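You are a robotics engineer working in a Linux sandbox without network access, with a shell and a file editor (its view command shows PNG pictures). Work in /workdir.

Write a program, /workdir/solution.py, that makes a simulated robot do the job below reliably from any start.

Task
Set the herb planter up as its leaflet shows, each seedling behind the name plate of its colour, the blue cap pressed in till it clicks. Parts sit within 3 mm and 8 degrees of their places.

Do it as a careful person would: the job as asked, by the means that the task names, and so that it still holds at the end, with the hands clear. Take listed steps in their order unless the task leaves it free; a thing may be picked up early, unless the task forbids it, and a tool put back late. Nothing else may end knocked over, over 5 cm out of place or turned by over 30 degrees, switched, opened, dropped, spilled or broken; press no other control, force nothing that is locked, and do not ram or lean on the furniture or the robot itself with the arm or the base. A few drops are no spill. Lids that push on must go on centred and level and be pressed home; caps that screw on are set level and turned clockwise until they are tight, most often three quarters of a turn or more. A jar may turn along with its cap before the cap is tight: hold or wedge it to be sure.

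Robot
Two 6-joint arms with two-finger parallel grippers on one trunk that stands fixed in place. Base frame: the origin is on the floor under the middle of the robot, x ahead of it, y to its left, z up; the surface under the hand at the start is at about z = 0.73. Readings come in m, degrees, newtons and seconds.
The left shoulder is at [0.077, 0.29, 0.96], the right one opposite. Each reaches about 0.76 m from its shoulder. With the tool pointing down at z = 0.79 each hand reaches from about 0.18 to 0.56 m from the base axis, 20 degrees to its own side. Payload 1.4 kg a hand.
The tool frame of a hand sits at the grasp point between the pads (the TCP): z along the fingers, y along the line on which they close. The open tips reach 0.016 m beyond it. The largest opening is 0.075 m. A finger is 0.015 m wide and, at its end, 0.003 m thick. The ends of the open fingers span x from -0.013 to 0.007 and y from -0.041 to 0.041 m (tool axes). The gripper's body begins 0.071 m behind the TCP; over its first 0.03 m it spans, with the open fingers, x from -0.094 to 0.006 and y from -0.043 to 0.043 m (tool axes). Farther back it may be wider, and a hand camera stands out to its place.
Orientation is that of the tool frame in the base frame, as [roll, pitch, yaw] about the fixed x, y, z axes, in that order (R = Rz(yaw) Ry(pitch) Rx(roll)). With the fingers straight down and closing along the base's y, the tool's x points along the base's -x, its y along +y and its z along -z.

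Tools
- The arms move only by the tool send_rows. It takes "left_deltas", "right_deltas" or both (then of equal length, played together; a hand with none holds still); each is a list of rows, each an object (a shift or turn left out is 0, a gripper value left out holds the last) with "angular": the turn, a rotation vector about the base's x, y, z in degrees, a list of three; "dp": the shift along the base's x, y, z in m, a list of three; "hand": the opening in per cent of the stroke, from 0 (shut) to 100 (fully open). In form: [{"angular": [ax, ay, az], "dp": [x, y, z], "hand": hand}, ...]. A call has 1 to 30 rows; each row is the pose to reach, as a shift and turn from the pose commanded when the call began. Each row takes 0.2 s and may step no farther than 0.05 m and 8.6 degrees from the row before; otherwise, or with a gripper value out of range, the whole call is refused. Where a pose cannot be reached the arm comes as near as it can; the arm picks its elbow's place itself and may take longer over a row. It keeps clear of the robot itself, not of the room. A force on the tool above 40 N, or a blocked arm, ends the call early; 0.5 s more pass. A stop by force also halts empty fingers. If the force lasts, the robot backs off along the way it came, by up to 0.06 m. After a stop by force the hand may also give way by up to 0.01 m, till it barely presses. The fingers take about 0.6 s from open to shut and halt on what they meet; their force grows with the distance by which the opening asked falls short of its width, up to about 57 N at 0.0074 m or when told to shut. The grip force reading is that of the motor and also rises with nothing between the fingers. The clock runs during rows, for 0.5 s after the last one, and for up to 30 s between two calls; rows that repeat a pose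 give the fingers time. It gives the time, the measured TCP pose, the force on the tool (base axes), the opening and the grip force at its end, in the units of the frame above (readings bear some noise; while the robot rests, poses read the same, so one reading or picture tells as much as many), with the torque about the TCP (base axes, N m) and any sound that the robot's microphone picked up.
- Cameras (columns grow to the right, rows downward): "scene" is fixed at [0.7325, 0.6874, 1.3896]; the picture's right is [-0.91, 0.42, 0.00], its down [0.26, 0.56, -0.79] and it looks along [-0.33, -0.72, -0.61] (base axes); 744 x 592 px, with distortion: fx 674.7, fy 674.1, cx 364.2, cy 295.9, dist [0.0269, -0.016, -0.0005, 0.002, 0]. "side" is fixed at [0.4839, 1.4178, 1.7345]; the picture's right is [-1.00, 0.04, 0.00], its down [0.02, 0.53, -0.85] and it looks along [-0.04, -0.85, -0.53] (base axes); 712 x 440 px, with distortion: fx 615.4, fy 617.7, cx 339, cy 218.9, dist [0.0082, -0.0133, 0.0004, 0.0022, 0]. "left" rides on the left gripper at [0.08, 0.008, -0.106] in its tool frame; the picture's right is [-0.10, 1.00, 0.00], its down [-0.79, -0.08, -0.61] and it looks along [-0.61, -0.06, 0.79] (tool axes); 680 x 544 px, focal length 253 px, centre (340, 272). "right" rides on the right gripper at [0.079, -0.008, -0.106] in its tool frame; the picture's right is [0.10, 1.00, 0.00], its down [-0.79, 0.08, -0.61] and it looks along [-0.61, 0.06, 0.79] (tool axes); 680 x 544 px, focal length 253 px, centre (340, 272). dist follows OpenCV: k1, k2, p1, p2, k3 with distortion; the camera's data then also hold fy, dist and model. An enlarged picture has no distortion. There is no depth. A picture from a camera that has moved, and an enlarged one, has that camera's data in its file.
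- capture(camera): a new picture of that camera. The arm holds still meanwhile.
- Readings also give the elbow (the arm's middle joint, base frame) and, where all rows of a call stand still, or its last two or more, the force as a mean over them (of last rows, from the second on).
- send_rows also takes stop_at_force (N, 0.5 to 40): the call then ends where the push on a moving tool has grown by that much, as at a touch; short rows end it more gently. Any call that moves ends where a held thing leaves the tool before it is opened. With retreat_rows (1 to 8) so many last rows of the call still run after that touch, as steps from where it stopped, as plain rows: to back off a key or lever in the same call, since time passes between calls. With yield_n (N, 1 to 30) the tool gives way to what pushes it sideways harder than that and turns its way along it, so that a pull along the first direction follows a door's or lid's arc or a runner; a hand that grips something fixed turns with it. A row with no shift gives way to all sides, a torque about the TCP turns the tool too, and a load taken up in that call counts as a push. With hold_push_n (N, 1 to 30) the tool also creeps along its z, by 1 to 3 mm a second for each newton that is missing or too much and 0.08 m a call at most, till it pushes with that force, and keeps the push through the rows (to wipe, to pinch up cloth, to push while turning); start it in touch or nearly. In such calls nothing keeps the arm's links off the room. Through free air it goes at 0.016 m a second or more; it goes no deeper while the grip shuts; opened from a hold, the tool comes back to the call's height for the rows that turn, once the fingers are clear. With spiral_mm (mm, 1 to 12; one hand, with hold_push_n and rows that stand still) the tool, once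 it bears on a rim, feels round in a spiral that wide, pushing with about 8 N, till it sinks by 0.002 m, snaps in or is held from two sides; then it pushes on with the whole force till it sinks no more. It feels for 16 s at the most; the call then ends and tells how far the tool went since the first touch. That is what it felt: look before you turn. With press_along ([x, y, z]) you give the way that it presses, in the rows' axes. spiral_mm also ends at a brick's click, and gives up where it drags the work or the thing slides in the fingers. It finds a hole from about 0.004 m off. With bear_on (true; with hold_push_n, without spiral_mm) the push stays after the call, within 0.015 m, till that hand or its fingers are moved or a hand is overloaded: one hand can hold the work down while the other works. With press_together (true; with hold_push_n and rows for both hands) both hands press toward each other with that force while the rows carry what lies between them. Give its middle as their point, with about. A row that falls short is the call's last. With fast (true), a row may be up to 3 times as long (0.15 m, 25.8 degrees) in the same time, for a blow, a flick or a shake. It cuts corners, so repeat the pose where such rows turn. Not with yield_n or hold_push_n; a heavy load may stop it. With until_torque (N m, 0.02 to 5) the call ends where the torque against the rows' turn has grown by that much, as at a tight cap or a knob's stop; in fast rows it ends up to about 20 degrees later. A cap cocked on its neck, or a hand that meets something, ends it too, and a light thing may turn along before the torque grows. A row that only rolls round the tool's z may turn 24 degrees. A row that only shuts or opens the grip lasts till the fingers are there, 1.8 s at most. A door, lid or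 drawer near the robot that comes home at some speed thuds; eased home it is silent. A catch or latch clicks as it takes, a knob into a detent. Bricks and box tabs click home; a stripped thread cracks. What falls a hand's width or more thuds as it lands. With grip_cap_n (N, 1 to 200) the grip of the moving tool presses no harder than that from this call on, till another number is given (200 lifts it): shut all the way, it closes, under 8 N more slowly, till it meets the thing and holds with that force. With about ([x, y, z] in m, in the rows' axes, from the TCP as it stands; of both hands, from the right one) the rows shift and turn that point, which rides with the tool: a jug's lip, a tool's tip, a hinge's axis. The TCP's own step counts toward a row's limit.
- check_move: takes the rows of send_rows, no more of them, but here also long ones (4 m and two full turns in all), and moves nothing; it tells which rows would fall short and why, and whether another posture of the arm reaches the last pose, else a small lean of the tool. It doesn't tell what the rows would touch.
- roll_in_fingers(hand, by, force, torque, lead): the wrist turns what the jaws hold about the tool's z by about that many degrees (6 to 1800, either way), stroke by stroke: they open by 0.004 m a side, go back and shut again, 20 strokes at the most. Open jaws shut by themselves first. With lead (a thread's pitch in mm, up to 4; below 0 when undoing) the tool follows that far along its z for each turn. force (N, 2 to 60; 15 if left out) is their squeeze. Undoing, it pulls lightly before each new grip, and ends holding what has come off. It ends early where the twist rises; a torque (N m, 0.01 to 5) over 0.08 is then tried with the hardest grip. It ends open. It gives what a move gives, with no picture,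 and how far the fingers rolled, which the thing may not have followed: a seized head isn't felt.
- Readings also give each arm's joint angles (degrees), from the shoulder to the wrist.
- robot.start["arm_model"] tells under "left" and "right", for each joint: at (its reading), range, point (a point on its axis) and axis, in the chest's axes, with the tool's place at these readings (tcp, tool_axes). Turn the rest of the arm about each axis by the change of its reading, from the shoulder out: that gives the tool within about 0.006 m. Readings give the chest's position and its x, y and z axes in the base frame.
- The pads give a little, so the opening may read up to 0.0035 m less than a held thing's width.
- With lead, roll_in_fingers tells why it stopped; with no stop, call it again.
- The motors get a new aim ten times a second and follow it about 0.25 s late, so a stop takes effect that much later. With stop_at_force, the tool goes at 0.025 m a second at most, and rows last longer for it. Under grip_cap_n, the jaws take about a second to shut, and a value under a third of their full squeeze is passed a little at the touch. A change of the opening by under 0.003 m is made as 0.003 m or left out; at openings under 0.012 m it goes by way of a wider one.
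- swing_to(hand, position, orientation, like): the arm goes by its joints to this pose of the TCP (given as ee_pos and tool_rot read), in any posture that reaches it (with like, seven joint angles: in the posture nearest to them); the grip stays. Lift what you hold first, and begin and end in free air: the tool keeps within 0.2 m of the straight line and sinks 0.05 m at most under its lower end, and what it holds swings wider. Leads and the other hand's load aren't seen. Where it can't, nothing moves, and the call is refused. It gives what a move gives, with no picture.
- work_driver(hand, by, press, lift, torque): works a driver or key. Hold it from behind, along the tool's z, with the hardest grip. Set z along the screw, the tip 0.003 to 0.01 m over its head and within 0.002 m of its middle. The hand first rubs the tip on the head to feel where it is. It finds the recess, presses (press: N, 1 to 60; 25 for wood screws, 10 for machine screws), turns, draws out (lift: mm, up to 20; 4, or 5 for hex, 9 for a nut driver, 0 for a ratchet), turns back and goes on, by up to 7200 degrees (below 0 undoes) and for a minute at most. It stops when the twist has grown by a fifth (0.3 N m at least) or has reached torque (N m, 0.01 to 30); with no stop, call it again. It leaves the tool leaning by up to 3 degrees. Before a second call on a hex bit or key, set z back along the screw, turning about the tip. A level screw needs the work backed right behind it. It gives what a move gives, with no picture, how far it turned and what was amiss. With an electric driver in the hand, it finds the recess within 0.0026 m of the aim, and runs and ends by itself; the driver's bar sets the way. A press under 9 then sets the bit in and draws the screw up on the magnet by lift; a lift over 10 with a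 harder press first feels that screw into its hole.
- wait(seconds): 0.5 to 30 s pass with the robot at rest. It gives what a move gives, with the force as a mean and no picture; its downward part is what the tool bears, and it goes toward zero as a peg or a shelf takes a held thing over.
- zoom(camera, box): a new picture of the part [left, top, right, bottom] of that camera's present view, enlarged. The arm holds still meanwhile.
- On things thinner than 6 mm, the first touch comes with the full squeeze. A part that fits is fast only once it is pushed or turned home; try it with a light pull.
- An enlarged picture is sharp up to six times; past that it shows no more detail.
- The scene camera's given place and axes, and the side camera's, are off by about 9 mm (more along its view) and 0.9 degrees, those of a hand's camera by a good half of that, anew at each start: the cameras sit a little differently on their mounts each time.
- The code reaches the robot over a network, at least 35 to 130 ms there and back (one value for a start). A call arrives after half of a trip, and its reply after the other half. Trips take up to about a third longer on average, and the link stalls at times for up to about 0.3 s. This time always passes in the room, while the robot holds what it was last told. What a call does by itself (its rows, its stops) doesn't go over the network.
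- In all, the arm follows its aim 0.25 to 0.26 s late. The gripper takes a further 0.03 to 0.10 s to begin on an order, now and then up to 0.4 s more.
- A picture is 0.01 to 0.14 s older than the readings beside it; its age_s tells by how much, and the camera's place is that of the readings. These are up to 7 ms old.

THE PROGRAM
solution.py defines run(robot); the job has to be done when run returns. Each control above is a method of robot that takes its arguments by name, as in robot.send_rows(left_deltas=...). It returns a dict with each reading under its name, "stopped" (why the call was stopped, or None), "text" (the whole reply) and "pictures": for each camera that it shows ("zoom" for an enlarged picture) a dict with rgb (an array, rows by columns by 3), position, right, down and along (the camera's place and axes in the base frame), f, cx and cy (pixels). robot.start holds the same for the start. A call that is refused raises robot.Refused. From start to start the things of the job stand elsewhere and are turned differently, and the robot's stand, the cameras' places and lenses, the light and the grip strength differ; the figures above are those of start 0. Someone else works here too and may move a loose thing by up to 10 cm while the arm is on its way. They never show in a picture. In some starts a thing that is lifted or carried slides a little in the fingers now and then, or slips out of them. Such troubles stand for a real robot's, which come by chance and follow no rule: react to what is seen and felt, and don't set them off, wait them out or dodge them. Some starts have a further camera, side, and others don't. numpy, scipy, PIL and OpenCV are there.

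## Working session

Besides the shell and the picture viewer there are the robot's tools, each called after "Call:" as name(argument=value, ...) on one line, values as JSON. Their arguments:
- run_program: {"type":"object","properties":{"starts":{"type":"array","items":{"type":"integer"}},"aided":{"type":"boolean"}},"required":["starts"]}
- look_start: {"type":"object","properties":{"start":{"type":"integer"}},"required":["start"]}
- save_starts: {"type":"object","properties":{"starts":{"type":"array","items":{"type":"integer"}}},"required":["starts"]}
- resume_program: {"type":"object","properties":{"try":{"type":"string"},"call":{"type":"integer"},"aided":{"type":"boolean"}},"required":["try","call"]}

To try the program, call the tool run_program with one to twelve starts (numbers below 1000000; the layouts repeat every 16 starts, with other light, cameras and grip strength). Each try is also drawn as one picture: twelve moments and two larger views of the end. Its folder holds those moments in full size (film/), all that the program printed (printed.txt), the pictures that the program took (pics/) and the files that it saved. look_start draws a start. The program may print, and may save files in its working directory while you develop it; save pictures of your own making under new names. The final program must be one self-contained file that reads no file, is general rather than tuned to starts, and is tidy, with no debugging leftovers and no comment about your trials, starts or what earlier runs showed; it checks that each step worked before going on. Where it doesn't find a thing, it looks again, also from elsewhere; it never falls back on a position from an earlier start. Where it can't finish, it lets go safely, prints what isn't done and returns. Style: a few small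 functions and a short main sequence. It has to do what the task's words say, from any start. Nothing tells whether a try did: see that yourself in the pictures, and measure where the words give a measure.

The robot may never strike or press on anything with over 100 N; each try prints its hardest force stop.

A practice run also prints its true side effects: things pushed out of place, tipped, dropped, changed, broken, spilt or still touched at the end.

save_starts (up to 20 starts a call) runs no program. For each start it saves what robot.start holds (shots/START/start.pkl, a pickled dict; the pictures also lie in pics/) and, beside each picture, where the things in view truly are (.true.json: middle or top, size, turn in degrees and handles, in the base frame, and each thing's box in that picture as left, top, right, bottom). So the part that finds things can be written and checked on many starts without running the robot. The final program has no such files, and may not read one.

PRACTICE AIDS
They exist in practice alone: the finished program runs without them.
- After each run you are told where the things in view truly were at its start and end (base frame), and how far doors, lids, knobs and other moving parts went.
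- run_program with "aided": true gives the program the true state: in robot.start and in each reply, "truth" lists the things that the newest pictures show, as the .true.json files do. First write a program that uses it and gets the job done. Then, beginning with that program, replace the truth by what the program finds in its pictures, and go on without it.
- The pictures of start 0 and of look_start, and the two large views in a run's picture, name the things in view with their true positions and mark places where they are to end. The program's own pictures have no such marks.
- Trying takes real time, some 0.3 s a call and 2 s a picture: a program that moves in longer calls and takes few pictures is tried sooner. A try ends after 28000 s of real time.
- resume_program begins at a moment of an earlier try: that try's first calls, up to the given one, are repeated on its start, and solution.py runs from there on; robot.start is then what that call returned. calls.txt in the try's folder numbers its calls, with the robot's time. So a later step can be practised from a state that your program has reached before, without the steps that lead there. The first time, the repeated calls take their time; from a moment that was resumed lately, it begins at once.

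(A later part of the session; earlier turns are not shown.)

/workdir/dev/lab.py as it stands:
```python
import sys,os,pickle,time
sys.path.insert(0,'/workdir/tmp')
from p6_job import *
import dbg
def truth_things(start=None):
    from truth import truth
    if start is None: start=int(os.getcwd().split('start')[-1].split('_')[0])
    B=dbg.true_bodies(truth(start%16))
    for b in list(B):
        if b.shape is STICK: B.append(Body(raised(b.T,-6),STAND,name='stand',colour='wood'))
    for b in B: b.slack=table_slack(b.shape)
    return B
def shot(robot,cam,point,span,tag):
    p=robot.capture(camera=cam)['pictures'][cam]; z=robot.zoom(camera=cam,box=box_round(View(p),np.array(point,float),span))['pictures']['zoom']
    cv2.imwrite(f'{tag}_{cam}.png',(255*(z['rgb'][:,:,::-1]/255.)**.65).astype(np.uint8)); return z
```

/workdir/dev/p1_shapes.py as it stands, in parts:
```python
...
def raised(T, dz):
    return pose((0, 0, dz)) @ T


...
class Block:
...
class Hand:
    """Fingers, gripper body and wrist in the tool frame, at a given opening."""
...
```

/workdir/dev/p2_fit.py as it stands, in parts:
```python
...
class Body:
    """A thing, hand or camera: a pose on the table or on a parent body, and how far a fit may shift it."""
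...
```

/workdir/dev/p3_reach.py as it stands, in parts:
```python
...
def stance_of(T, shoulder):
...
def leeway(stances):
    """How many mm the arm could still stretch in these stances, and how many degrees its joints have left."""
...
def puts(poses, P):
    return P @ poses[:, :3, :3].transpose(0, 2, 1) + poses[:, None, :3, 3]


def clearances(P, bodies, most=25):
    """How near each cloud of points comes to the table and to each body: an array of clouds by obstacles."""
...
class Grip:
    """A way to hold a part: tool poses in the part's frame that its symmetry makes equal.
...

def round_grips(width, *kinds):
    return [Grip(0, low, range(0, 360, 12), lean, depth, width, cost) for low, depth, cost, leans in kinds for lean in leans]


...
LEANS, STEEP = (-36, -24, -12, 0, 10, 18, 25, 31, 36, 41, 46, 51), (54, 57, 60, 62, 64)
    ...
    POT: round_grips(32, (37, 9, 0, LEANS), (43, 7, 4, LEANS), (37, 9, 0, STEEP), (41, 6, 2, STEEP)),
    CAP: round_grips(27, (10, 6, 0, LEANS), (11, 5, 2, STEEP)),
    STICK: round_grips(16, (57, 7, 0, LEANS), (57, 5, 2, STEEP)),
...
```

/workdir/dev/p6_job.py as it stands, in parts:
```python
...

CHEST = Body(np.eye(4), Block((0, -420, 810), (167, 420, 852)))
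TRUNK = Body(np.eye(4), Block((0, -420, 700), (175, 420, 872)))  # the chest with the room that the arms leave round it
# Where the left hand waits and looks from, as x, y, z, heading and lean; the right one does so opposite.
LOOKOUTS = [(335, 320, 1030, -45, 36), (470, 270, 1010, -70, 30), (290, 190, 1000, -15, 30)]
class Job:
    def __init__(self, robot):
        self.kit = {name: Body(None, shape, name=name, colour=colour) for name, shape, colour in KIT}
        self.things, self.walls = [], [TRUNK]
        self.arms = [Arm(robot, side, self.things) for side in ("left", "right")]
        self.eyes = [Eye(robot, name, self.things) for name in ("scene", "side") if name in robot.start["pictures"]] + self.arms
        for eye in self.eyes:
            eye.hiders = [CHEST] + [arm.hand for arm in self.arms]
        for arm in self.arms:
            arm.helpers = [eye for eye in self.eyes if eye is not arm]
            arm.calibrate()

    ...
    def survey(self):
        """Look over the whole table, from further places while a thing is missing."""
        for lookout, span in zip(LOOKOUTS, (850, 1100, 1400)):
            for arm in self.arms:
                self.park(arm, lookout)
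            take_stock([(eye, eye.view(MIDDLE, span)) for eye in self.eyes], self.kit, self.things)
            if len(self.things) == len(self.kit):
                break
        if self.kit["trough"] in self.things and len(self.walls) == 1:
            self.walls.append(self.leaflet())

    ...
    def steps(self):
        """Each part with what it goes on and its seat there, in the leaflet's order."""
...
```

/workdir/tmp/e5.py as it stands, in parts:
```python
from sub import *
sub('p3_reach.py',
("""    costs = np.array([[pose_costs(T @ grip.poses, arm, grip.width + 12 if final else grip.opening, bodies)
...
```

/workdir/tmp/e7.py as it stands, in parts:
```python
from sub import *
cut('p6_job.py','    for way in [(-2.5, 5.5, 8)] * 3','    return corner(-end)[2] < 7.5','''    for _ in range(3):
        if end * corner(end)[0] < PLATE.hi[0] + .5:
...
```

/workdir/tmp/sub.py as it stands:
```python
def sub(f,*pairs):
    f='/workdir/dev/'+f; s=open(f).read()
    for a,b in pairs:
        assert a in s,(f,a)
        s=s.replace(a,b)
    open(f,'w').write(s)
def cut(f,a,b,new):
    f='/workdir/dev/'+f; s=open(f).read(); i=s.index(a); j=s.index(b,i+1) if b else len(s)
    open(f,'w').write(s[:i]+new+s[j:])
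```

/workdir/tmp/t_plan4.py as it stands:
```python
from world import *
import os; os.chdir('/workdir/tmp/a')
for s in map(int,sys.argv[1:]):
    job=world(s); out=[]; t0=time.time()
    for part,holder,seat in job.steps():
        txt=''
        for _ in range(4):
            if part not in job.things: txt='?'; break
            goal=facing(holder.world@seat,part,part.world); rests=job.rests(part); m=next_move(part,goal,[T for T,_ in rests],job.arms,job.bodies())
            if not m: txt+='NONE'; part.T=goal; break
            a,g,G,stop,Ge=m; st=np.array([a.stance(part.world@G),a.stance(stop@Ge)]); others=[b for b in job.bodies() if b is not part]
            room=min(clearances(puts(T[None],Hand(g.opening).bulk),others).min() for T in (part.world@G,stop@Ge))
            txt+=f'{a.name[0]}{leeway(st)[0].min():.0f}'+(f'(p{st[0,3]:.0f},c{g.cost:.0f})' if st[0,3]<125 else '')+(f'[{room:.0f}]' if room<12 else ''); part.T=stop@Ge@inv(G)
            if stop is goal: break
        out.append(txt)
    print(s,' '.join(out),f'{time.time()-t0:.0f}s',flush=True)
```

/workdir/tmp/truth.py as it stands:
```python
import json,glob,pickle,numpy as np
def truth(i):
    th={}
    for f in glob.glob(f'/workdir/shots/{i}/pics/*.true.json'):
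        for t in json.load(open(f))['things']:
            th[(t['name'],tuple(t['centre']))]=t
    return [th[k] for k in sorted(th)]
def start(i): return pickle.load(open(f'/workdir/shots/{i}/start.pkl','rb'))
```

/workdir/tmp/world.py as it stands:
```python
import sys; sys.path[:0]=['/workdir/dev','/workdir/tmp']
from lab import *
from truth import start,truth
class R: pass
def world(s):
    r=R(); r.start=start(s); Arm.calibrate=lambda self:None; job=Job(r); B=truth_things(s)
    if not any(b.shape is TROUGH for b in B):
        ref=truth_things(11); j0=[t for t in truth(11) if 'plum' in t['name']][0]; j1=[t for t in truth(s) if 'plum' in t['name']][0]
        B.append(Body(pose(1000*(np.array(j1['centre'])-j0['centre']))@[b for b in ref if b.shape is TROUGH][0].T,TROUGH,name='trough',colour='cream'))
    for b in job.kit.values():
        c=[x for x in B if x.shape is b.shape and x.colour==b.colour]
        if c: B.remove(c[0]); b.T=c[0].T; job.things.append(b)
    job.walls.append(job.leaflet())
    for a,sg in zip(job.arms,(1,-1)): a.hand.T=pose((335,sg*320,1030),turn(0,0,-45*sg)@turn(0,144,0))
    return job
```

```bash
cd /workdir; grep -v " find \|--- call\|refind\|moving\|register\|stops so far: ., the hardest at .. N \[\]" runs/024_start102/log.txt | sed -n '/ cap right/,/dipstick/p' | cut -c1-190 | head -40; cat > tmp/t_cap.py <<'EOF'
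from world import *
import os; os.chdir('/workdir/tmp/a')
import p6_job
for s in map(int,sys.argv[1:]):
    job=world(s); part=job.kit['cap']
    for p,h,seat in job.steps()[:4]: p.T=h.world@seat
    things=[b for b in job.things if b is not part]
    walls=[Body(np.eye(4),Block((0,-420,806),(168,420,855))),Body(np.eye(4),Block((0,-420,700),(143,420,850)))]
    res=[]
    for arm in job.arms:
        for lean in (-36,-30,-24,-18,-12,-6,0,6,12,18,25,31,36,41,46,51):
            g=Grip(0,10,range(0,360,6),lean,6,27); P=part.world@g.poses; st=stance_of(P,arm.shoulder); s_,j=leeway(st); h=Hand(g.opening)
            sw=lambda pts: np.hstack([puts(raised(P,dz),pts) for dz in (0,18,45)])
            cb=clearances(sw(h.bulk),things).min(1); cf=clearances(sw(h.fingers),things).min(1); cw=clearances(sw(h.skin),walls)[:,1:].min(1)
            m=np.minimum.reduce([cb,cf*2,cw,j,s_]); k=m.argmax(); res.append((m[k],arm.name,lean,k*6,cb[k],cf[k],cw[k],j[k],st[k].round()))
    print(s)
    for r in sorted(res,key=lambda r:-r[0])[:6]: print('  ',*[f'{v:.0f}' if isinstance(v,float) else v for v in r])
EOF
cd tmp; OMP_NUM_THREADS=1 python3 t_cap.py 6 0 2 15 13
```

```text
[26 515s] cap right final width 27 [ 51.2 378.7 -68.5 205.   -8.3  11.9] [ 42.2 448.2  -4.4 192.4  19.7 -65.7]
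[27 525s] pick 0.88 [-1.4  1.2 45.1  0.2 -0.8 -0.1] [ 1.1 -2.8 -3.5 -2.5  1.7  3.5]
[28 534s] pick 0.89 [-4.2 -1.6 11.9 -1.   1.2 -0.6] [ 1.  -2.4 -2.1 -2.5  1.6  3.5]
[29 540s] pick 0.88 [-2.8 -3.9 11.7 -2.   1.  -0.1] [ 1.  -2.1 -0.5 -2.6  1.7  3.5]
[30 555s] pick 0.82 [-2.4  8.   2.8  1.7  0.9 -0.1] [ 1.2 -1.4 -0.2 -2.8  2.1  3.6]
[30 559s] TROUBLE the fingers missed the cap
[31 583s] cap right final width 27 [ 50.6 365.5 -70.9 204.8  -6.6  11.5] [ 43.5 449.2  -6.6 192.   20.5 -64.4]
[32 596s] pick 0.91 [-2.   7.8 40.1  0.2 -2.2  0.6] [ 1.2 -2.7 -2.7 -2.5  1.6  3.4]
[33 611s] pick 0.79 [-2.7  1.7 12.6  0.   1.9  0. ] [ 1.1 -2.1 -2.3 -2.7  1.6  3. ]
[34 621s] pick 0.74 [-1.2  1.3  7.4 -0.2  0.8  0.1] [ 1.2 -1.8 -1.1 -3.   1.7  3. ]
[34 625s]   ! stopped in row 7 (right hand): the force on the tool passed its limit at 44 N (the readings are from after the stop); the commanded pose is now the measured one stops so far: 1
[35 631s] pick 0.93 [-3.2 -0.9 12.8 -0.1  0.4 -0.3] [ 1.1 -2.  -2.3 -2.8  1.5  3. ]
[35 634s] TROUBLE the fingers missed the cap
[36 658s] cap right final width 27 [ 54.3 369.  -70.6 205.2  -3.2   3.9] [ 43.6 448.7  -6.4 191.9  20.6 -64.3]
[37 671s] pick 0.96 [-2.1  6.3 39.8  0.2 -2.6  0.6] [ 1.2 -2.2 -3.6 -2.5  1.8  3.4]
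[38 682s] pick 0.86 [-0.3 -1.8  9.6 -1.2  0.2  0.2] [ 1.1 -2.3 -2.7 -2.6  1.7  3.3]
[39 693s] pick 0.91 [-1.2 -4.   9.9 -1.7  1.   0.1] [ 1.1 -1.8 -1.3 -2.6  1.8  3.2]
[40 703s] pick 0.87 [-0.2 -1.9  6.8 -0.8 -0.   0.1] [ 1.2 -2.3  1.7 -3.   1.9  3.2]
[40 707s] TROUBLE the fingers missed the cap
[41 736s] cap right final width 27 [ 52.7 365.6 -70.8 205.3  -2.7   2.4] [ 43.5 449.   -6.5 192.   20.5 -64.4]
[42 752s] pick 0.95 [-2.5  6.7 43.   0.8 -2.1  0.5] [ 1.2 -2.8 -2.8 -2.5  1.4  3.4]
[43 766s] pick 0.93 [-2.4 -2.4  8.8 -1.2  0.6 -0.1] [ 1.1 -2.5 -2.7 -2.6  1.6  3.3]
[44 777s] pick 0.88 [-3.4 -2.4  8.8 -1.2  2.   0.2] [ 1.1 -1.8 -1.9 -2.6  1.5  3.1]
[45 787s] pick 0.94 [ 2.2  3.4  4.1  1.1 -0.6 -0.1] [ 1.1 -2.7  2.9 -3.1  1.3  3. ]
[45 790s]   ! stopped in row 1 (right hand): the force on the tool passed its limit at 40 N (the readings are from after the stop); the commanded pose is now the measured one stops so far: 2
[45 790s] TROUBLE the fingers missed the cap
[46 819s] cap right final width 27 [ 50.  354.  -71.2 204.8  -6.4  11. ] [ 43.5 448.8  -6.9 192.   20.5 -64.3]
[47 833s] pick 0.92 [-0.3  5.8 40.9 -0.1 -2.4  0.5] [ 1.2 -2.9 -2.7 -2.5  1.7  3.3]
[48 844s] pick 0.89 [-1.9 -1.3  4.2  0.2  0.5 -0. ] [ 1.2 -3.1 -2.7 -2.7  1.7  3.3]
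[49 858s] pick 0.93 [-3.2  0.4  4.  -0.6  0.9 -0.5] [ 1.1 -3.1 -2.5 -2.7  1.6  3.3]
[50 866s] pick 0.91 [-1.6 -1.4  3.4 -0.4  0.7 -0.2] [ 1.  -2.7 -2.3 -2.5  1.5  3.3]
[50 872s] held 25.30 0.65 [-0.   0.4  0.  -0.2 -0.  -0.1]
[51 902s] hover [-4.4 -1.6 20.2 -1.3  1.  -0.1] 1.05 [71. 63. 91. 36. nan] [-0.2  0.3 -0.3 -0.1  0.8 -0.1]
[52 924s] hover [ 0.   0.2  0.2  2.2 -0.9  2.8] 1.04 [ 95. 103.  85. 104.  nan] [ 0.3  0.9  1.4 -0.3 -1.1 -3.2]
[52 931s] press 4 {} [-1.4  0.5  0.1  2.  -0.6 -0. ] [-2.1, 0.5, 6.6] stops so far: 2, the hardest at 44 N
[52 937s] press 30 {} [-4.7  1.3 -6.6  1.1  1.8  0. ] [-5.0, 12.8, 28.7] heard: snap | stops so far: 2, the hardest at 44 N
[52 937s] lower 0.00 [-1.7 -3.5 -6.6 -1.5  1.6  4.4]
[52 939s]   ! stopped in row 1 (right hand): the force on the tool passed its limit at 40 N (the readings are from after the stop); the commanded pose is now the measured one stops so far: 3
[53 956s] placed [ 77.  93.  98. 102.  94.] [-0.1  0.1  0.2  0.2  0.2 -0. ]
[53 956s] dipstick right final width 16 [ 51.6 348.5  18.4 182.1  -1.6   1.6] [ 27.2 428.2  31.  181.9  -1.5 -10.8]
6
   9 left -6 114 12 6 9 44 [-61. 422. -43. 183.   5. -60.]
   9 right -6 114 12 6 9 41 [ 49. 307. -43. 184.  -5.  49.]
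   7 left -12 114 7 5 17 39 [-59. 431. -50. 186.  10. -58.]
   7 right -12 114 7 5 17 44 [ 46. 318. -50. 188.  -9.  47.]
   5 left 46 318 5 10 8 12 [-55. 402. -57. 192.  45. 106.]
   4 left 41 312 11 10 4 8 [-58. 408. -49. 193.  39. 110.]
0
   8 right -6 330 10 6 8 40 [ 51. 305. -43. 186.   0.  -4.]
   4 left 46 144 4 3 8 26 [-57. 407. -57. 164.  44.  67.]
   4 left -6 324 7 2 9 7 [ -62.  418.  -43.  178.    6. -111.]
   4 left 31 108 4 10 8 11 [-63. 454. -38. 188.  30. 107.]
   3 left 51 144 3 2 14 21 [-56. 404. -66. 163.  49.  68.]
   2 left 25 102 14 10 2 8 [-65. 453. -33. 188.  24. 110.]
2
   19 right -18 240 19 10 23 37 [ 39. 304. -59. 183. -18.  81.]
   17 left -18 240 19 10 23 17 [-60. 472. -59. 197.   5. -17.]
   17 left -12 228 19 10 17 26 [-63. 460. -50. 192.   2.  -9.]
   17 right -12 228 19 10 17 22 [ 42. 285. -50. 179. -12.  96.]
   16 right -24 240 16 10 25 41 [ 36. 307. -70. 185. -23.  77.]
   11 right -30 246 11 8 25 42 [ 34. 322. -82. 191. -28.  67.]
15
   12 right 51 138 13 7 12 12 [ 22. 222. -66. 180. -51. -90.]
   10 right -12 312 10 10 11 10 [ 30. 216. -50. 177. -12. 104.]
   10 right -6 90 10 8 10 41 [ 51. 309. -43. 186.   1. -13.]
   10 left 46 270 12 8 10 32 [-58. 389. -57. 151.  38.  48.]
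   9 right -18 312 9 10 12 9 [ 26. 213. -59. 177. -18. 100.]
   9 left 31 228 10 10 9 21 [-62. 449. -38. 184.  31.  97.]
13
   20 left 25 78 20 10 21 65 [-66. 442. -33. 155.   5.  10.]
   20 left 31 72 22 10 23 61 [-65. 426. -38. 150.   9.  16.]
   20 left 36 66 22 10 25 55 [-63. 414. -43. 147.  15.  21.]
   19 left 41 60 19 10 25 49 [-62. 405. -49. 144.  21.  27.]
   17 right 18 228 18 10 19 17 [ 40. 237. -31. 165. -10. -32.]
   16 right 0 246 16 8 25 31 [ 48. 277. -38. 180.  -0. -43.]
```

```bash
cd /workdir; cat > tmp/e8.py <<'EOF'
from sub import *
cut('p6_job.py','CHEST = Body','# Where the left hand','''CHEST = Body(np.eye(4), Block((0, -420, 806), (168, 420, 854)))
TRUNK = Body(np.eye(4), Block((0, -420, 700), (144, 420, 854)))
''')
sub('p6_job.py',('self.things, self.walls = [], [TRUNK]','self.things, self.walls = [], [CHEST, TRUNK]'),
 ('len(self.walls) == 1:','len(self.walls) == 2:'))
sub('p3_reach.py',('''def round_grips(width, *kinds):
    return [Grip(0, low, range(0, 360, 12), lean''','''def round_grips(width, *kinds, step=12):
    return [Grip(0, low, range(0, 360, step), lean'''),
 ('CAP: round_grips(27, (10, 6, 0, LEANS), (11, 5, 2, STEEP)),','CAP: round_grips(27, (10, 6, 0, LEANS + (-18, -6)), (11, 5, 2, STEEP), step=6),'))
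EOF
cd tmp; python3 e8.py; OMP_NUM_THREADS=1 python3 t_plan4.py 6 0 2 15 13 > r1.txt & OMP_NUM_THREADS=1 python3 t_plan4.py 3 9 12 11 5 > r2.txt; wait; cat r1.txt r2.txt
```

```text
6 l46 l41 r60 r44 r72[7] r101 r37 l44 l10(p116,c6)[10] l56 r41 r67 4s
0 l35 l41 r58 r29 r65[10] r101 l42 l47 l18(p121,c5) l40 r41 r67 4s
2 l46 l41 r36 r62 r73 r101 l36 l29 l13(p120,c3) l36 r41 r67 4s
15 l46 l41 r63 r33 r73[12] r101 l42 l45 l2(p114,c8)[4] l55 r41 r67 4s
13 l35 l41 r39 r44r33 r73 r101 l42 l38 l6(p114,c8)[4] l40 r41 r67 7s
3 l51 l41 l43 l42 r36 l27 l80 l54 l19(p123,c3) r22 r7(p114,c5)[3] r46 3s
9 l39 l56 l35 l52 r47 l54 l101 l81 l51 l35 r40 r53 4s
12 l70 l56 l35 l52 r47 l33 l100 l41 l54 l28 r46 r55 4s
11 l48 l48 l61 l12 r48 l42 l85 l52 l40 r39 r16(p122,c3) r54 4s
5 r39 r32 r34 l37 r45 r45 l63 l47 l26[9] r18[10] NONE r45 3s
```

Call:
run_program(starts=[134,141,143,147,144,130])

```text
start 134: the program ran to its end; ended at 589 s after 630 calls; force stops 0; side effects: none; picture: runs/028_start134/film.png
truly, at the start (base frame, m): planter lid middle [0.552, -0.113, 0.738], turned -135.0 degrees; growing cup middle [0.648, 0.101, 0.752], turned -77.0 degrees; basil seedling middle [0.354, -0.185, 0.772], turned -158.0 degrees; basil name plate middle [0.347, 0.024, 0.754], turned -136.0 degrees; growing cup middle [0.737, 0.028, 0.752], turned 91.0 degrees; chives seedling middle [0.471, -0.287, 0.772], turned -118.0 degrees; chives name plate middle [0.455, 0.128, 0.754], turned -136.0 degrees; growing cup middle [0.61, -0.162, 0.752], turned 64.0 degrees; thyme seedling middle [0.257, -0.15, 0.772], turned 76.0 degrees; thyme name plate middle [0.401, 0.076, 0.754], turned -136.0 degrees; dipstick middle [0.27, -0.032, 0.77], turned -129.0 degrees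; filler cap middle [0.2, -0.069, 0.74], turned -115.0 degrees; label rack middle [0.401, 0.076, 0.738], turned -136.0 degrees; dipstick block middle [0.27, -0.032, 0.744], turned -129.0 degrees; planter trough middle [0.464, -0.026, 0.761], turned -135.0 degrees; wooden tray middle [0.17, -0.339, 0.747], turned -135.0 degrees
truly, at the end (base frame, m): planter lid middle [0.473, -0.036, 0.793], turned -135.0 degrees; growing cup middle [0.492, -0.015, 0.787], turned -64.0 degrees; basil seedling middle [0.538, 0.029, 0.811], turned -123.0 degrees; basil name plate middle [0.501, 0.068, 0.756], turned -135.0 degrees; growing cup middle [0.538, 0.029, 0.787], turned 88.0 degrees; chives seedling middle [0.493, -0.015, 0.811], turned -82.0 degrees; chives name plate middle [0.456, 0.022, 0.756], turned -136.0 degrees; growing cup middle [0.448, -0.062, 0.787], turned 100.0 degrees; thyme seedling middle [0.449, -0.062, 0.811], turned 49.0 degrees; thyme name plate middle [0.41, -0.023, 0.756], turned -135.0 degrees; dipstick middle [0.39, -0.118, 0.783], turned -140.0 degrees; filler cap middle [0.412, -0.097, 0.804], turned 178.0 degrees; wooden tray middle [0.17, -0.339, 0.747], turned -135.0 degrees; label rack middle [0.401, 0.076, 0.738], turned -136.0 degrees; dipstick block middle [0.272, -0.03, 0.744], turned -129.0 degrees; planter trough middle [0.464, -0.026, 0.761], turned -135.0 degrees
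The planter is set up.

start 141: the program ran to its end; ended at 688 s after 679 calls; force stops 0; side effects: none; picture: runs/028_start141/film.png
truly, at the start (base frame, m): planter lid middle [0.585, -0.151, 0.738], turned 36.0 degrees; growing cup middle [0.599, 0.225, 0.752], turned -54.0 degrees; basil seedling middle [0.317, -0.216, 0.772], turned -138.0 degrees; basil name plate middle [0.366, 0.035, 0.754], turned -137.0 degrees; growing cup middle [0.695, 0.111, 0.752], turned -116.0 degrees; chives seedling middle [0.368, -0.192, 0.772], turned -148.0 degrees; chives name plate middle [0.475, 0.138, 0.754], turned -137.0 degrees; growing cup middle [0.747, 0.019, 0.752], turned 21.0 degrees; thyme seedling middle [0.319, -0.135, 0.772], turned -150.0 degrees; thyme name plate middle [0.421, 0.087, 0.754], turned -137.0 degrees; dipstick middle [0.272, -0.048, 0.77], turned -130.0 degrees; filler cap middle [0.246, -0.138, 0.74], turned -155.0 degrees; dipstick block middle [0.272, -0.048, 0.744], turned -130.0 degrees; planter trough middle [0.464, -0.026, 0.761], turned -135.0 degrees; label rack middle [0.421, 0.087, 0.738], turned -137.0 degrees; wooden tray middle [0.17, -0.339, 0.747], turned -135.0 degrees
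truly, at the end (base frame, m): planter lid middle [0.473, -0.036, 0.793], turned -135.0 degrees; growing cup middle [0.449, -0.061, 0.787], turned -55.0 degrees; basil seedling middle [0.54, 0.028, 0.811], turned -101.0 degrees; basil name plate middle [0.5, 0.067, 0.756], turned -135.0 degrees; growing cup middle [0.495, -0.016, 0.787], turned -118.0 degrees; chives seedling middle [0.496, -0.016, 0.811], turned -136.0 degrees; chives name plate middle [0.455, 0.022, 0.756], turned -135.0 degrees; growing cup middle [0.539, 0.029, 0.787], turned 15.0 degrees; thyme seedling middle [0.45, -0.061, 0.811], turned -153.0 degrees; thyme name plate middle [0.41, -0.023, 0.756], turned -135.0 degrees; dipstick middle [0.392, -0.118, 0.783], turned -142.0 degrees; filler cap middle [0.412, -0.097, 0.804], turned 145.0 degrees; wooden tray middle [0.17, -0.339, 0.747], turned -135.0 degrees; label rack middle [0.421, 0.087, 0.738], turned -137.0 degrees; dipstick block middle [0.275, -0.044, 0.744], turned -130.0 degrees; planter trough middle [0.464, -0.026, 0.761], turned -135.0 degrees
Looking again, as the lid is not where it was.
The planter is set up.

start 143: the program ran to its end; ended at 562 s after 618 calls; force stops 0; side effects: none; picture: runs/028_start143/film.png
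truly, at the start (base frame, m): planter lid middle [0.593, -0.086, 0.738], turned -144.0 degrees; growing cup middle [0.541, 0.181, 0.752], turned 42.0 degrees; basil seedling middle [0.32, -0.205, 0.772], turned -107.0 degrees; basil name plate middle [0.355, 0.014, 0.754], turned -126.0 degrees; growing cup middle [0.773, 0.079, 0.752], turned -21.0 degrees; chives seedling middle [0.388, -0.218, 0.772], turned 148.0 degrees; chives name plate middle [0.442, 0.136, 0.754], turned -126.0 degrees; growing cup middle [0.606, 0.213, 0.752], turned 44.0 degrees; thyme seedling middle [0.301, -0.119, 0.772], turned -156.0 degrees; thyme name plate middle [0.398, 0.075, 0.754], turned -126.0 degrees; dipstick middle [0.288, -0.032, 0.77], turned -137.0 degrees; filler cap middle [0.225, -0.115, 0.74], turned -26.0 degrees; dipstick block middle [0.288, -0.032, 0.744], turned -137.0 degrees; planter trough middle [0.464, -0.026, 0.761], turned -135.0 degrees; label rack middle [0.398, 0.075, 0.738], turned -126.0 degrees; wooden tray middle [0.17, -0.339, 0.747], turned -135.0 degrees
truly, at the end (base frame, m): planter lid middle [0.593, -0.086, 0.738], turned -144.0 degrees; growing cup middle [0.541, 0.181, 0.752], turned 42.0 degrees; basil seedling middle [0.32, -0.205, 0.772], turned -107.0 degrees; basil name plate middle [0.503, 0.069, 0.761], turned -136.0 degrees; growing cup middle [0.773, 0.079, 0.752], turned -21.0 degrees; chives seedling middle [0.388, -0.218, 0.772], turned 148.0 degrees; chives name plate middle [0.457, 0.023, 0.756], turned -135.0 degrees; growing cup middle [0.606, 0.213, 0.752], turned 44.0 degrees; thyme seedling middle [0.301, -0.119, 0.772], turned -156.0 degrees; thyme name plate middle [0.399, 0.075, 0.754], turned -126.0 degrees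; dipstick middle [0.288, -0.032, 0.77], turned -137.0 degrees; filler cap middle [0.225, -0.115, 0.74], turned -26.0 degrees; wooden tray middle [0.17, -0.339, 0.747], turned -135.0 degrees; label rack middle [0.399, 0.075, 0.738], turned -126.0 degrees; dipstick block middle [0.288, -0.032, 0.744], turned -137.0 degrees; planter trough middle [0.465, -0.026, 0.761], turned -135.0 degrees
Looking again, as the chives plate does not go in.
Not seen in place: basil plate, chives plate, thyme plate, lid, cap, dipstick, cup 1, cup 2, cup 3, basil seedling, chives seedling, thyme seedling.

start 147: the program ran to its end; ended at 749 s after 747 calls; force stops 0; side effects: none; picture: runs/028_start147/film.png
truly, at the start (base frame, m): planter lid middle [0.583, 0.15, 0.738], turned -46.0 degrees; growing cup middle [0.295, 0.153, 0.752], turned -88.0 degrees; basil seedling middle [0.712, -0.113, 0.772], turned -75.0 degrees; basil name plate middle [0.467, -0.103, 0.754], turned -45.0 degrees; growing cup middle [0.413, 0.315, 0.752], turned -113.0 degrees; chives seedling middle [0.753, -0.066, 0.772], turned -87.0 degrees; chives name plate middle [0.361, 0.003, 0.754], turned -45.0 degrees; growing cup middle [0.739, 0.132, 0.752], turned 137.0 degrees; thyme seedling middle [0.609, -0.131, 0.772], turned -30.0 degrees; thyme name plate middle [0.414, -0.05, 0.754], turned -45.0 degrees; dipstick middle [0.521, -0.165, 0.77], turned -30.0 degrees; filler cap middle [0.52, -0.082, 0.74], turned -34.0 degrees; plum jar middle [0.187, 0.265, 0.753], turned -63.0 degrees; lemon jar middle [0.247, 0.325, 0.753], turned -45.0 degrees; label rack middle [0.414, -0.05, 0.738], turned -45.0 degrees; planter trough middle [0.52, 0.04, 0.761], turned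 -45.0 degrees
truly, at the end (base frame, m): planter lid middle [0.532, 0.051, 0.793], turned -45.0 degrees; growing cup middle [0.512, 0.07, 0.787], turned -88.0 degrees; basil seedling middle [0.467, 0.115, 0.811], turned -48.0 degrees; basil name plate middle [0.428, 0.076, 0.756], turned -44.0 degrees; growing cup middle [0.466, 0.116, 0.787], turned -160.0 degrees; chives seedling middle [0.804, -0.023, 0.746], turned -50.0 degrees; chives name plate middle [0.474, 0.031, 0.756], turned -44.0 degrees; growing cup middle [0.557, 0.026, 0.787], turned 137.0 degrees; thyme seedling middle [0.609, -0.131, 0.772], turned -30.0 degrees; thyme name plate middle [0.52, -0.014, 0.756], turned -44.0 degrees; dipstick middle [0.615, -0.031, 0.783], turned -19.0 degrees; filler cap middle [0.593, -0.01, 0.804], turned -28.0 degrees; dipstick block middle [0.524, -0.168, 0.744], turned -30.0 degrees; address label middle [0.368, 0.495, 0.805], turned -45.0 degrees; fig jar middle [0.308, 0.385, 0.753], turned -27.0 degrees; lemon jar middle [0.247, 0.325, 0.753], turned -45.0 degrees
Looking again, as the fingers missed the chives seedling.
Looking again, as the chives seedling is not where it was.
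Looking again, as the chives seedling is not where it was.
Looking again, as the chives seedling is not where it was.
Looking again, as the fingers missed the chives seedling.
Looking again, as the chives seedling is not where it was.
Looking again, as the chives seedling is not where it was.
Looking again, as the chives seedling is not where it was.
Looking again, as the chives seedling is not where it was.
Not seen in place: chives seedling, thyme seedling.

start 144: the program ran to its end; ended at 636 s after 634 calls; force stops 0; side effects: none; picture: runs/028_start144/film.png
truly, at the start (base frame, m): planter lid middle [0.541, -0.115, 0.738], turned 41.0 degrees; growing cup middle [0.648, 0.197, 0.752], turned 88.0 degrees; basil seedling middle [0.34, -0.168, 0.772], turned 163.0 degrees; basil name plate middle [0.321, 0.049, 0.754], turned -138.0 degrees; growing cup middle [0.548, 0.158, 0.752], turned -19.0 degrees; chives seedling middle [0.415, -0.271, 0.772], turned -166.0 degrees; chives name plate middle [0.432, 0.15, 0.754], turned -138.0 degrees; growing cup middle [0.712, 0.023, 0.752], turned 175.0 degrees; thyme seedling middle [0.284, -0.136, 0.772], turned -150.0 degrees; thyme name plate middle [0.376, 0.1, 0.754], turned -138.0 degrees; dipstick middle [0.282, -0.018, 0.77], turned -126.0 degrees; filler cap middle [0.217, -0.115, 0.74], turned 85.0 degrees; dipstick block middle [0.282, -0.018, 0.744], turned -126.0 degrees; label rack middle [0.376, 0.1, 0.738], turned -138.0 degrees; planter trough middle [0.464, -0.026, 0.761], turned -135.0 degrees; wooden tray middle [0.17, -0.339, 0.747], turned -135.0 degrees
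truly, at the end (base frame, m): planter lid middle [0.473, -0.036, 0.793], turned -135.0 degrees; growing cup middle [0.449, -0.06, 0.787], turned 89.0 degrees; basil seedling middle [0.539, 0.029, 0.811], turned -161.0 degrees; basil name plate middle [0.5, 0.067, 0.756], turned -135.0 degrees; growing cup middle [0.494, -0.016, 0.787], turned -16.0 degrees; chives seedling middle [0.493, -0.016, 0.811], turned -130.0 degrees; chives name plate middle [0.456, 0.023, 0.756], turned -135.0 degrees; growing cup middle [0.538, 0.029, 0.787], turned -168.0 degrees; thyme seedling middle [0.449, -0.059, 0.811], turned -150.0 degrees; thyme name plate middle [0.41, -0.023, 0.756], turned -135.0 degrees; dipstick middle [0.392, -0.118, 0.783], turned -138.0 degrees; filler cap middle [0.412, -0.096, 0.804], turned 13.0 degrees; wooden tray middle [0.17, -0.339, 0.747], turned -135.0 degrees; label rack middle [0.377, 0.099, 0.738], turned -138.0 degrees; dipstick block middle [0.284, -0.014, 0.744], turned -126.0 degrees; planter trough middle [0.464, -0.026, 0.761], turned -135.0 degrees
The planter is set up.

start 130: the program ran to its end; ended at 607 s after 589 calls; force stops 0; side effects: none; picture: runs/028_start130/film.png
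truly, at the start (base frame, m): planter lid middle [0.548, -0.139, 0.738], turned -150.0 degrees; growing cup middle [0.605, 0.104, 0.752], turned -69.0 degrees; basil seedling middle [0.355, -0.177, 0.772], turned 2.0 degrees; basil name plate middle [0.346, 0.057, 0.754], turned -131.0 degrees; growing cup middle [0.733, 0.061, 0.752], turned -33.0 degrees; chives seedling middle [0.314, -0.237, 0.772], turned -131.0 degrees; chives name plate middle [0.445, 0.169, 0.754], turned -131.0 degrees; growing cup middle [0.727, 0.159, 0.752], turned 47.0 degrees; thyme seedling middle [0.274, -0.188, 0.772], turned -122.0 degrees; thyme name plate middle [0.396, 0.113, 0.754], turned -131.0 degrees; dipstick middle [0.275, 0.0, 0.77], turned -147.0 degrees; filler cap middle [0.224, -0.044, 0.74], turned 78.0 degrees; dipstick block middle [0.275, 0.0, 0.744], turned -147.0 degrees; label rack middle [0.396, 0.113, 0.738], turned -131.0 degrees; planter trough middle [0.464, -0.025, 0.761], turned -135.0 degrees; wooden tray middle [0.17, -0.339, 0.747], turned -135.0 degrees
truly, at the end (base frame, m): planter lid middle [0.473, -0.035, 0.793], turned -135.0 degrees; growing cup middle [0.492, -0.016, 0.787], turned -36.0 degrees; basil seedling middle [0.539, 0.03, 0.811], turned 38.0 degrees; basil name plate middle [0.501, 0.068, 0.756], turned -135.0 degrees; growing cup middle [0.538, 0.03, 0.787], turned -17.0 degrees; chives seedling middle [0.493, -0.016, 0.811], turned -132.0 degrees; chives name plate middle [0.456, 0.022, 0.756], turned -136.0 degrees; growing cup middle [0.448, -0.061, 0.787], turned -19.0 degrees; thyme seedling middle [0.449, -0.061, 0.811], turned -134.0 degrees; thyme name plate middle [0.41, -0.023, 0.756], turned -136.0 degrees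; dipstick middle [0.392, -0.117, 0.783], turned -172.0 degrees; filler cap middle [0.412, -0.096, 0.804], turned -144.0 degrees; wooden tray middle [0.17, -0.339, 0.747], turned -135.0 degrees; label rack middle [0.396, 0.112, 0.738], turned -132.0 degrees; dipstick block middle [0.277, 0.002, 0.744], turned -147.0 degrees; planter trough middle [0.464, -0.026, 0.761], turned -135.0 degrees
The planter is set up.
```

```bash
cd /workdir; cat > tmp/lg.sh <<'EOF'
#!/bin/bash
# usage: lg.sh run [from-pattern] [lines]
grep -v " find \|--- call\|refind\|moving\|register" /workdir/runs/$1/log.txt | sed -n "/${2:-.}/,\$p" | cut -c1-${4:-170} | head -${3:-50}
EOF
chmod +x tmp/lg.sh; tmp/lg.sh 028_start143 "basil plate" 90; echo; tmp/lg.sh 028_start147 "chives seedling" 24
```

```text
[1 45s] basil plate left final width 4 [-50.  423.5 -24.2 180.9   0.5  74.5] [-32.3 492.4 -22.2 180.9   0.5 102.6]
[2 55s] pick 2 0.98 [ 0.2 -3.1 43.2  0.1  0.3  0.2] [-0.5 -0.4 -3.8 -0.3 -1.1 -0.2]
[3 59s] pick 2 0.95 [-0.4  0.8  0.6 -0.3  0.1  1.2] [-0.4 -0.3 -3.7 -0.1 -1.1  0.1]
[3 62s] held 3.10 1.04 [-0.2 -1.3 -0.1  0.6 -0.   0.5]
[4 73s] hover [ 1.4 -0.5 19.9 -1.   0.   1.3] 0.94 [ 97. 105.  73.  75.  65.] [-0.5 -1.   0.1  0.3  0.1 -0.2]
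[5 81s] hover [ 1.5 -0.6  0.6 -0.3  0.2 -0.1] 0.89 [ 96. 105.  90.  88.  63.] [-0.5 -0.9 -0.1  0.1  0.1 -0.6]
[6 90s] hover [ 0.1 -0.2 -0.8 -0.  -0.   1.1] 0.89 [ 98. 105. 100. 104.  86.] [-0.4 -0.5 -0.1  0.  -0.  -1.8]
[6 91s] slid down -1 [18.5 -0.7  5.5]
[6 93s] slid on [22.6  0.   4. ] [-20.9   0.4  10.5]
[6 94s] slid in [20.3  1.1  2.7] [-23.2   1.5   9.2]
[6 96s] slid in [21.   0.7  2.2] [-22.6   1.    8. ]
[6 98s] slid in [21.1  0.6  1.8] [-22.5   0.7   7.3]
[6 100s] slid in [22.2  0.7  1.4] [-21.5   0.7   7. ]
[6 104s] lower 0.00 [-1.5  2.5 -0.3  0.9  0.6  0.1]
[7 113s] placed [76. 81. 59. 58. 72.] [ 0.9 -0.1 -1.8  2.2 -3.7  0.2]
[7 113s] chives plate left final width 4 [-17.1 429.4 -19.8 180.9   1.3 -72.1] [-29.4 496.6 -17.8 180.9   1.3 -74.3]
[8 122s] pick 2 0.95 [-0.3 -1.1 52.2 -0.8 -0.2  0. ] [-0.4 -3.5 -0.4 -0.8 -0.6  0.1]
[9 127s] pick 2 0.94 [ 0.3  0.5 -0.1 -0.3  0.4  1.8] [-0.2 -3.2  0.5 -0.6 -0.5 -0. ]
[9 129s] held 3.10 0.86 [-0.  -0.1 -0.  -0.2  0.  -0.9]
[10 139s] hover [ 2.3  0.5 19.6  0.   0.7  0.5] 0.99 [ 83. 101.  20.  34.  76.] [ 0.3 -0.1 -0.7 -0.1  0.7 -1.5]
[11 150s] hover [ 0.4 -0.5 -1.  -0.  -0.4  0.7] 0.97 [ 81. 100.  84.  78.  94.] [ 0.5  0.2 -1.  -0.2  0.5 -2.2]
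[11 153s] slid down -1 [18.4 -0.3  5.1]
[11 155s] slid on [22.7 -0.1  3.6] [-20.8   0.1   9.9]
[11 158s] slid in [21.9  0.4  2.8] [-21.7   0.9   8.6]
[11 159s] slid in [23.3  0.7  2. ] [-20.3   0.5   7.2]
[11 161s] slid in [25.3  0.7  1.6] [-18.4   0.4   6.7]
[11 166s] lower 0.00 [-5.   0.   0.4 -0.2  1.5 -0.2]
[12 176s] placed [100. 106.  97.  72. 101.] [ -1.    0.2   4.3   4.1 -13.   -0.5]
[12 176s] chives plate left final width 4 [-38.9 494.8 -10.4 185.1   5.1  96.1] [-33.1 487.9 -11.7 184.3  18.1 102.5]
[13 185s] pick 2 0.82 [ 4.  -2.6 48.7  1.4  0.4  0.7] [-0.5 -0.3 -2.1 -0.4 -1.4 -0.3]
[14 189s] pick 2 0.89 [-0.1  0.6 -0.1  0.2 -0.2  0.2] [-0.6 -1.6 -2.8 -0.6 -1.4 -0.4]
[14 193s] held 3.10 1.06 [ 0.   0.4 -0.   0.6  0.1  0.8]
[15 203s] hover [ 5.7  2.4 14.7 -0.1 -1.3 -0.3] 1.01 [ 98. 106.  70.  77.  42.] [ 0.   0.4 -0.1  0.4  0.8  1.1]
[16 210s] hover [-2.  -2.7  6.1 -0.8  0.2 -0.1] 0.99 [ 99. 104.  82.  82.  45.] [-0.   0.3 -0.5  0.4  1.3  1.1]
[17 219s] hover [-0.2  0.2 -0.4  0.   0.3  0.2] 1.01 [ 93. 104.  85.  85.  37.] [-0.1  0.3 -0.5  0.5  1.1  1. ]
[17 222s] slid down -1 [18.3  0.   8.5]
[17 227s] slid sway [17.6 -0.1  8.4]
[18 235s] hover [ 1.3 -0.9 10.5  0.  -0.1  0.2] 1.00 [ 99. 106.  80.  73.  53.] [ 0.   0.4 -0.6  0.4  1.2  0.8]
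[19 245s] hover [-0.3  1.1  0.3  0.4 -0.2 -0.3] 1.02 [ 97. 105.  84.  82.  48.] [-0.   0.4 -0.5  0.6  1.3  0.8]
[20 254s] hover [-0.8  0.5 -1.   0.2  0.4  0.2] 1.02 [100. 106.  82.  77.  49.] [ 0.   0.5 -0.6  0.6  1.3  0.7]
[20 257s] slid down -1 [19.5 -0.4  8.5]
[20 263s] slid sway [18.3 -0.6  8.4]
[21 271s] hover [ 1.6 -1.1 14.6 -0.6  0.  -0.2] 0.99 [100. 106.  74.  75.  45.] [ 0.2  0.4 -1.   0.5  1.1  1. ]
[22 280s] hover [-0.1  1.1 -0.2  0.   0.3 -0.6] 1.01 [101. 106.  83.  78.  26.] [ 0.3  0.4 -1.3  0.6  0.9  1.2]
[23 289s] hover [-1.   0.5 -1.6  0.3 -0.3  0. ] 1.00 [ 97. 105.  79.  78.  41.] [ 0.1  0.4 -0.9  0.5  1.1  1. ]
[23 293s] slid down -1 [19.2 -0.1  7.9]
[23 298s] slid sway [19.  -0.5  7.8]
[23 298s] TROUBLE the chives plate does not go in
[25 329s] hover [ 0.7 -3.2 14.   0.1  0.2  0.6] 0.99 [100. 106.  77.  72.  43.] [ 0.2  0.4 -0.9  0.4  1.1  1. ]
[26 339s] hover [-0.3 -0.6  1.5  0.5 -0.3  0.3] 0.98 [ 92. 106.  85.  79.  48.] [ 0.1  0.5 -0.7  0.5  1.2  0.5]
[26 342s] slid down -1 [18.5 -0.5  8.3]
[26 347s] slid sway [18.3 -0.9  8.5]
[27 355s] hover [ 0.9  1.1 10.3 -0.3  0.1 -0.9] 1.03 [ 97. 106.  74.  80.  49.] [ 0.1  0.5 -0.7  0.6  1.1  0.9]
[28 366s] hover [ 0.7 -0.8 -0.8  0.  -0.2  0.3] 1.00 [ 88. 106.  78.  80.  53.] [ 0.1  0.5 -0.7  0.6  1.4  0.7]
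[29 375s] hover [-0.3 -1.2  0.2 -0.1  0.2  0.3] 1.01 [ 93. 103.  86.  79.  61.] [ 0.2  0.5 -0.8  0.5  1.1  0.4]
[30 383s] hover [-0.4  1.  -0.2  0.2  0.1 -0.3] 1.02 [ 99. 106.  86.  80.  47.] [ 0.3  0.5 -0.9  0.6  1.1  0.7]
[30 386s] slid down -1 [19.   0.9  6.3]
[30 388s] slid on [21.5  1.   3.8] [-22.    0.9  10.4]
[30 390s] slid on [23.1  0.8  4.3] [-20.4   0.8  10.9]
[30 392s] slid in [21.4  1.4  3.1] [-22.2   1.7   9. ]
[30 393s] slid in [22.3  1.5  2.1] [-21.3   1.7   7.7]
[30 395s] slid in [22.4  1.6  1.8] [-21.2   1.8   7.2]
[30 397s] slid in [23.6  1.9  1.1] [-20.    2.    6.4]
[30 398s] lower 0.00 [-5.2 -2.6  2.  -0.9  1.3  0.1]
[31 408s] placed [72. 82. 32. 41. 48.] [-4.  -0.2 -0.1 -0.8  4.   0.8]
[31 408s] chives plate left final width 4 [-28.1 495.2 -22.2 181.4   5.5 -73.7] [-29.3 495.6 -18.6 181.    1.4 -74. ]
[32 416s] pick 2 0.85 [-1.  -0.1 53.2  0.2  1.3 -0.6] [-0.1 -2.8 -2.7 -0.7 -0.6  0.1]
[33 421s] pick 2 0.94 [-2.7 -1.8  1.5  0.7  1.3  0.3] [-0.1 -3.  -2.1 -0.7 -0.7  0.2]
[34 426s] pick 2 0.93 [-1.   0.3 -2.   1.1  0.9  0.5] [-0.1 -2.6 -2.5 -0.5 -0.7  0.2]
[34 430s] held 3.10 0.77 [-0.   1.3 -0.  -0.7  0.   0.3]
[35 440s] hover [  0.3   1.7  26.4   1.  -16.4   1.4] 1.01 [ 86. 104.  96. 102.  95.] [  8.8   1.8  -5.   -1.7 -16.9  -1.3]
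[36 452s] hover [ 1.1 -0.4 -1.6  0.1 -0.4 -0.3] 0.95 [ 74. 104.  nan  89.  98.] [  8.8   1.8  -4.7  -1.8 -17.   -1.2]
[36 454s] slid down -1 [17.4 -0.1  7. ]
[36 456s] slid on [22.   0.1  4.2] [-21.5   0.   10.5]
[36 457s] slid on [24.9  0.1  4.1] [-18.6   0.   10.4]
[36 459s] slid in [24.8  0.  -0.1] [-18.8   0.3   5.2]
[36 460s] lower 3.00 [-1.  -1.   0.3  0.2  0.3  0.3]
[37 469s] placed [ 79.  94.  nan  81. 105.] [-4.6  0.2  0.1 -0.   0.5  0.5]
[37 470s] chives plate left final width 4 [-29.7 494.6 -18.3 181.1   1.2 -75.3] [-29.4 496.  -18.  181.    0.7 -74.5]
[38 474s] pick 2 0.89 [-2.6  0.3 47.  -0.5  0.3  0.5] [-0.3 -2.4 -3.8 -0.5 -0.7  0. ]
[39 479s] pick 2 0.86 [ 2.4 -1.   4.4  0.3 -0.4 -0.4] [-0.2 -2.6 -2.5 -0.6 -0.7  0. ]
[40 483s] pick 2 0.89 [-2.   1.1 -1.5  0.3 -0.  -0.6] [-0.2 -2.6 -2.7 -0.5 -0.7  0.1]
[41 488s] pick 2 0.85 [ 0.4 -0.1  1.7  0.1  0.3 -0.5] [-0.1 -2.9 -2.5 -0.6 -0.6  0.1]
[41 491s] held 3.10 0.77 [-0.1  0.5 -0.1  0.5  0.1 -1.1]
[42 502s] hover [ 1.6  0.2 19.   0.7 -1.  -0.6] 0.99 [ 98.  98. 101. 101.  93.] [-0.1  0.1 -0.8 -0.  -1.1 -0.4]
[43 511s] hover [ 1.3 -1.4  3.8 -0.4 -0.3  0. ] 0.98 [ 80. 100.  93.  93.  85.] [-0.1  0.  -1.  -0.1 -1.4 -0.3]
[44 519s] hover [-0.8  0.9 -2.   0.2  0.5  0.1] 0.94 [ 97. 103. 101. 103.  83.] [-0.2  0.1 -0.7 -0.1 -0.9 -0.4]
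[44 521s] slid down -1 [19.1  0.1  4.9]
[44 523s] slid on [20.5 -0.1  4.5] [-23.    0.1  11. ]
[44 525s] slid on [25.  -0.4  4.7] [-18.6  -0.5  11.2]

[62 649s] chives seedling right final width 32 [ 11.5 597.5 -67.3 115.3 -29.7 -11.1] [ 37.  434.4 -28.3 112.5  -6.3  -0.6]
[63 654s] pick 2 1.00 [-2.9 -3.7 51.8  0.3  0.1 -0.8] [ 1.3 -4.8  0.3 -1.2  3.5 -0.1]
[64 658s] pick 2 1.04 [-3.   0.1 -0.4 -0.2  0.2 -0. ] [ 1.2 -4.5  0.8 -1.   3.3 -0.3]
[65 661s] pick 2 1.04 [-2.4 -0.1  0.3  0.1 -0.1 -0. ] [ 1.2 -4.4  1.  -1.   3.3 -0.4]
[65 663s] TROUBLE the fingers missed the chives seedling
[65 674s] lost chives seedling 0.31
[67 690s] chives seedling left final width 32 [ 35.  238.5  -4.9 166.6 -13.  -35.2] [-28.2 497.6  33.7 163.   -3.2  -3.7]
[68 704s] pick 5 0.41 [ 1.5  6.1 50.8 -3.6  6.1 -1.5] [ 0.3 20.7  5.7  4.7  1.3  1.3]
[68 704s] TROUBLE the chives seedling is not where it was
[68 715s] lost chives seedling 0.59
[70 732s] chives seedling left final width 32 [ 35.1 238.8  -4.9 166.4 -13.  -35.1] [-28.3 497.5  33.7 162.9  -3.4  -3.8]
[71 747s] pick 5 0.40 [-0.5  7.8 45.6 -4.1  1.1  1.4] [ 3.7 10.3  3.   1.7  4.4  1.2]
[71 747s] TROUBLE the chives seedling is not where it was
[72 760s] chives seedling left final width 32 [ 34.2 239.3  -4.1 166.2 -13.7 -35.9] [-29.  498.2  34.6 162.8  -3.8  -4.4]
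[73 770s] pick 5 0.33 [ 26.8 -11.   58.2  -6.9   5.9  -3.1] [-1.5 35.4 12.1  7.8  5.2 -0.6]
[73 770s] TROUBLE the chives seedling is not where it was
[74 784s] chives seedling left final width 32 [ 38.  227.   -9.  166.9 -11.5 -32.6] [-25.2 485.7  29.6 163.5  -1.5  -1.2]
[75 797s] pick 5 0.43 [-13.6   5.7  41.3  -2.8   6.5  -0.6] [ 0.1 17.7 -0.4  4.   0.   0.5]
[76 806s] pick 5 0.40 [-0.6 -2.  -0.4 -0.   0.1  0.3] [-0.  17.   0.4  3.9  0.1  0.3]
[76 807s] TROUBLE the fingers missed the chives seedling
[77 819s] chives seedling left final width 32 [ 37.5 245.6  -3.5 169.5  10.6  48.8] [-29.  497.7  35.1 162.9  -3.9  -4.3]
[78 829s] pick 5 0.34 [-0.9  2.4 45.4 -0.  -0.2 -0.4] [ 3.3 -3.7 -0.6 -0.7  3.9  2.4]
[78 830s] TROUBLE the chives seedling is not where it was
[78 839s] lost chives seedling 0.58
```

```bash
cd /workdir/runs/028_start143; python3 -c "
import cv2,numpy as np
a=cv2.imread('o007.jpg');b=cv2.imread('o037.jpg');print(a.shape);cv2.imwrite('/workdir/tmp/v.jpg',np.hstack([a[:,:1400],b[:,:1400]])[::1,::1] if 0 else a)"; grep -n "^\[\(6\|7\|36\|37\) " log.txt | grep "refind\|register" | cut -c1-200
```

```text
(1088, 1400, 3)
37:[6 113s] refind basil plate 0.70 0.75 [ 1.6  0.1  4.7  1.7 -8.  -0.4]
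129:[36 469s] refind chives plate 0.61 0.78 [-4.3 -0.1  0.1 -0.8  2.6 -0. ]
```

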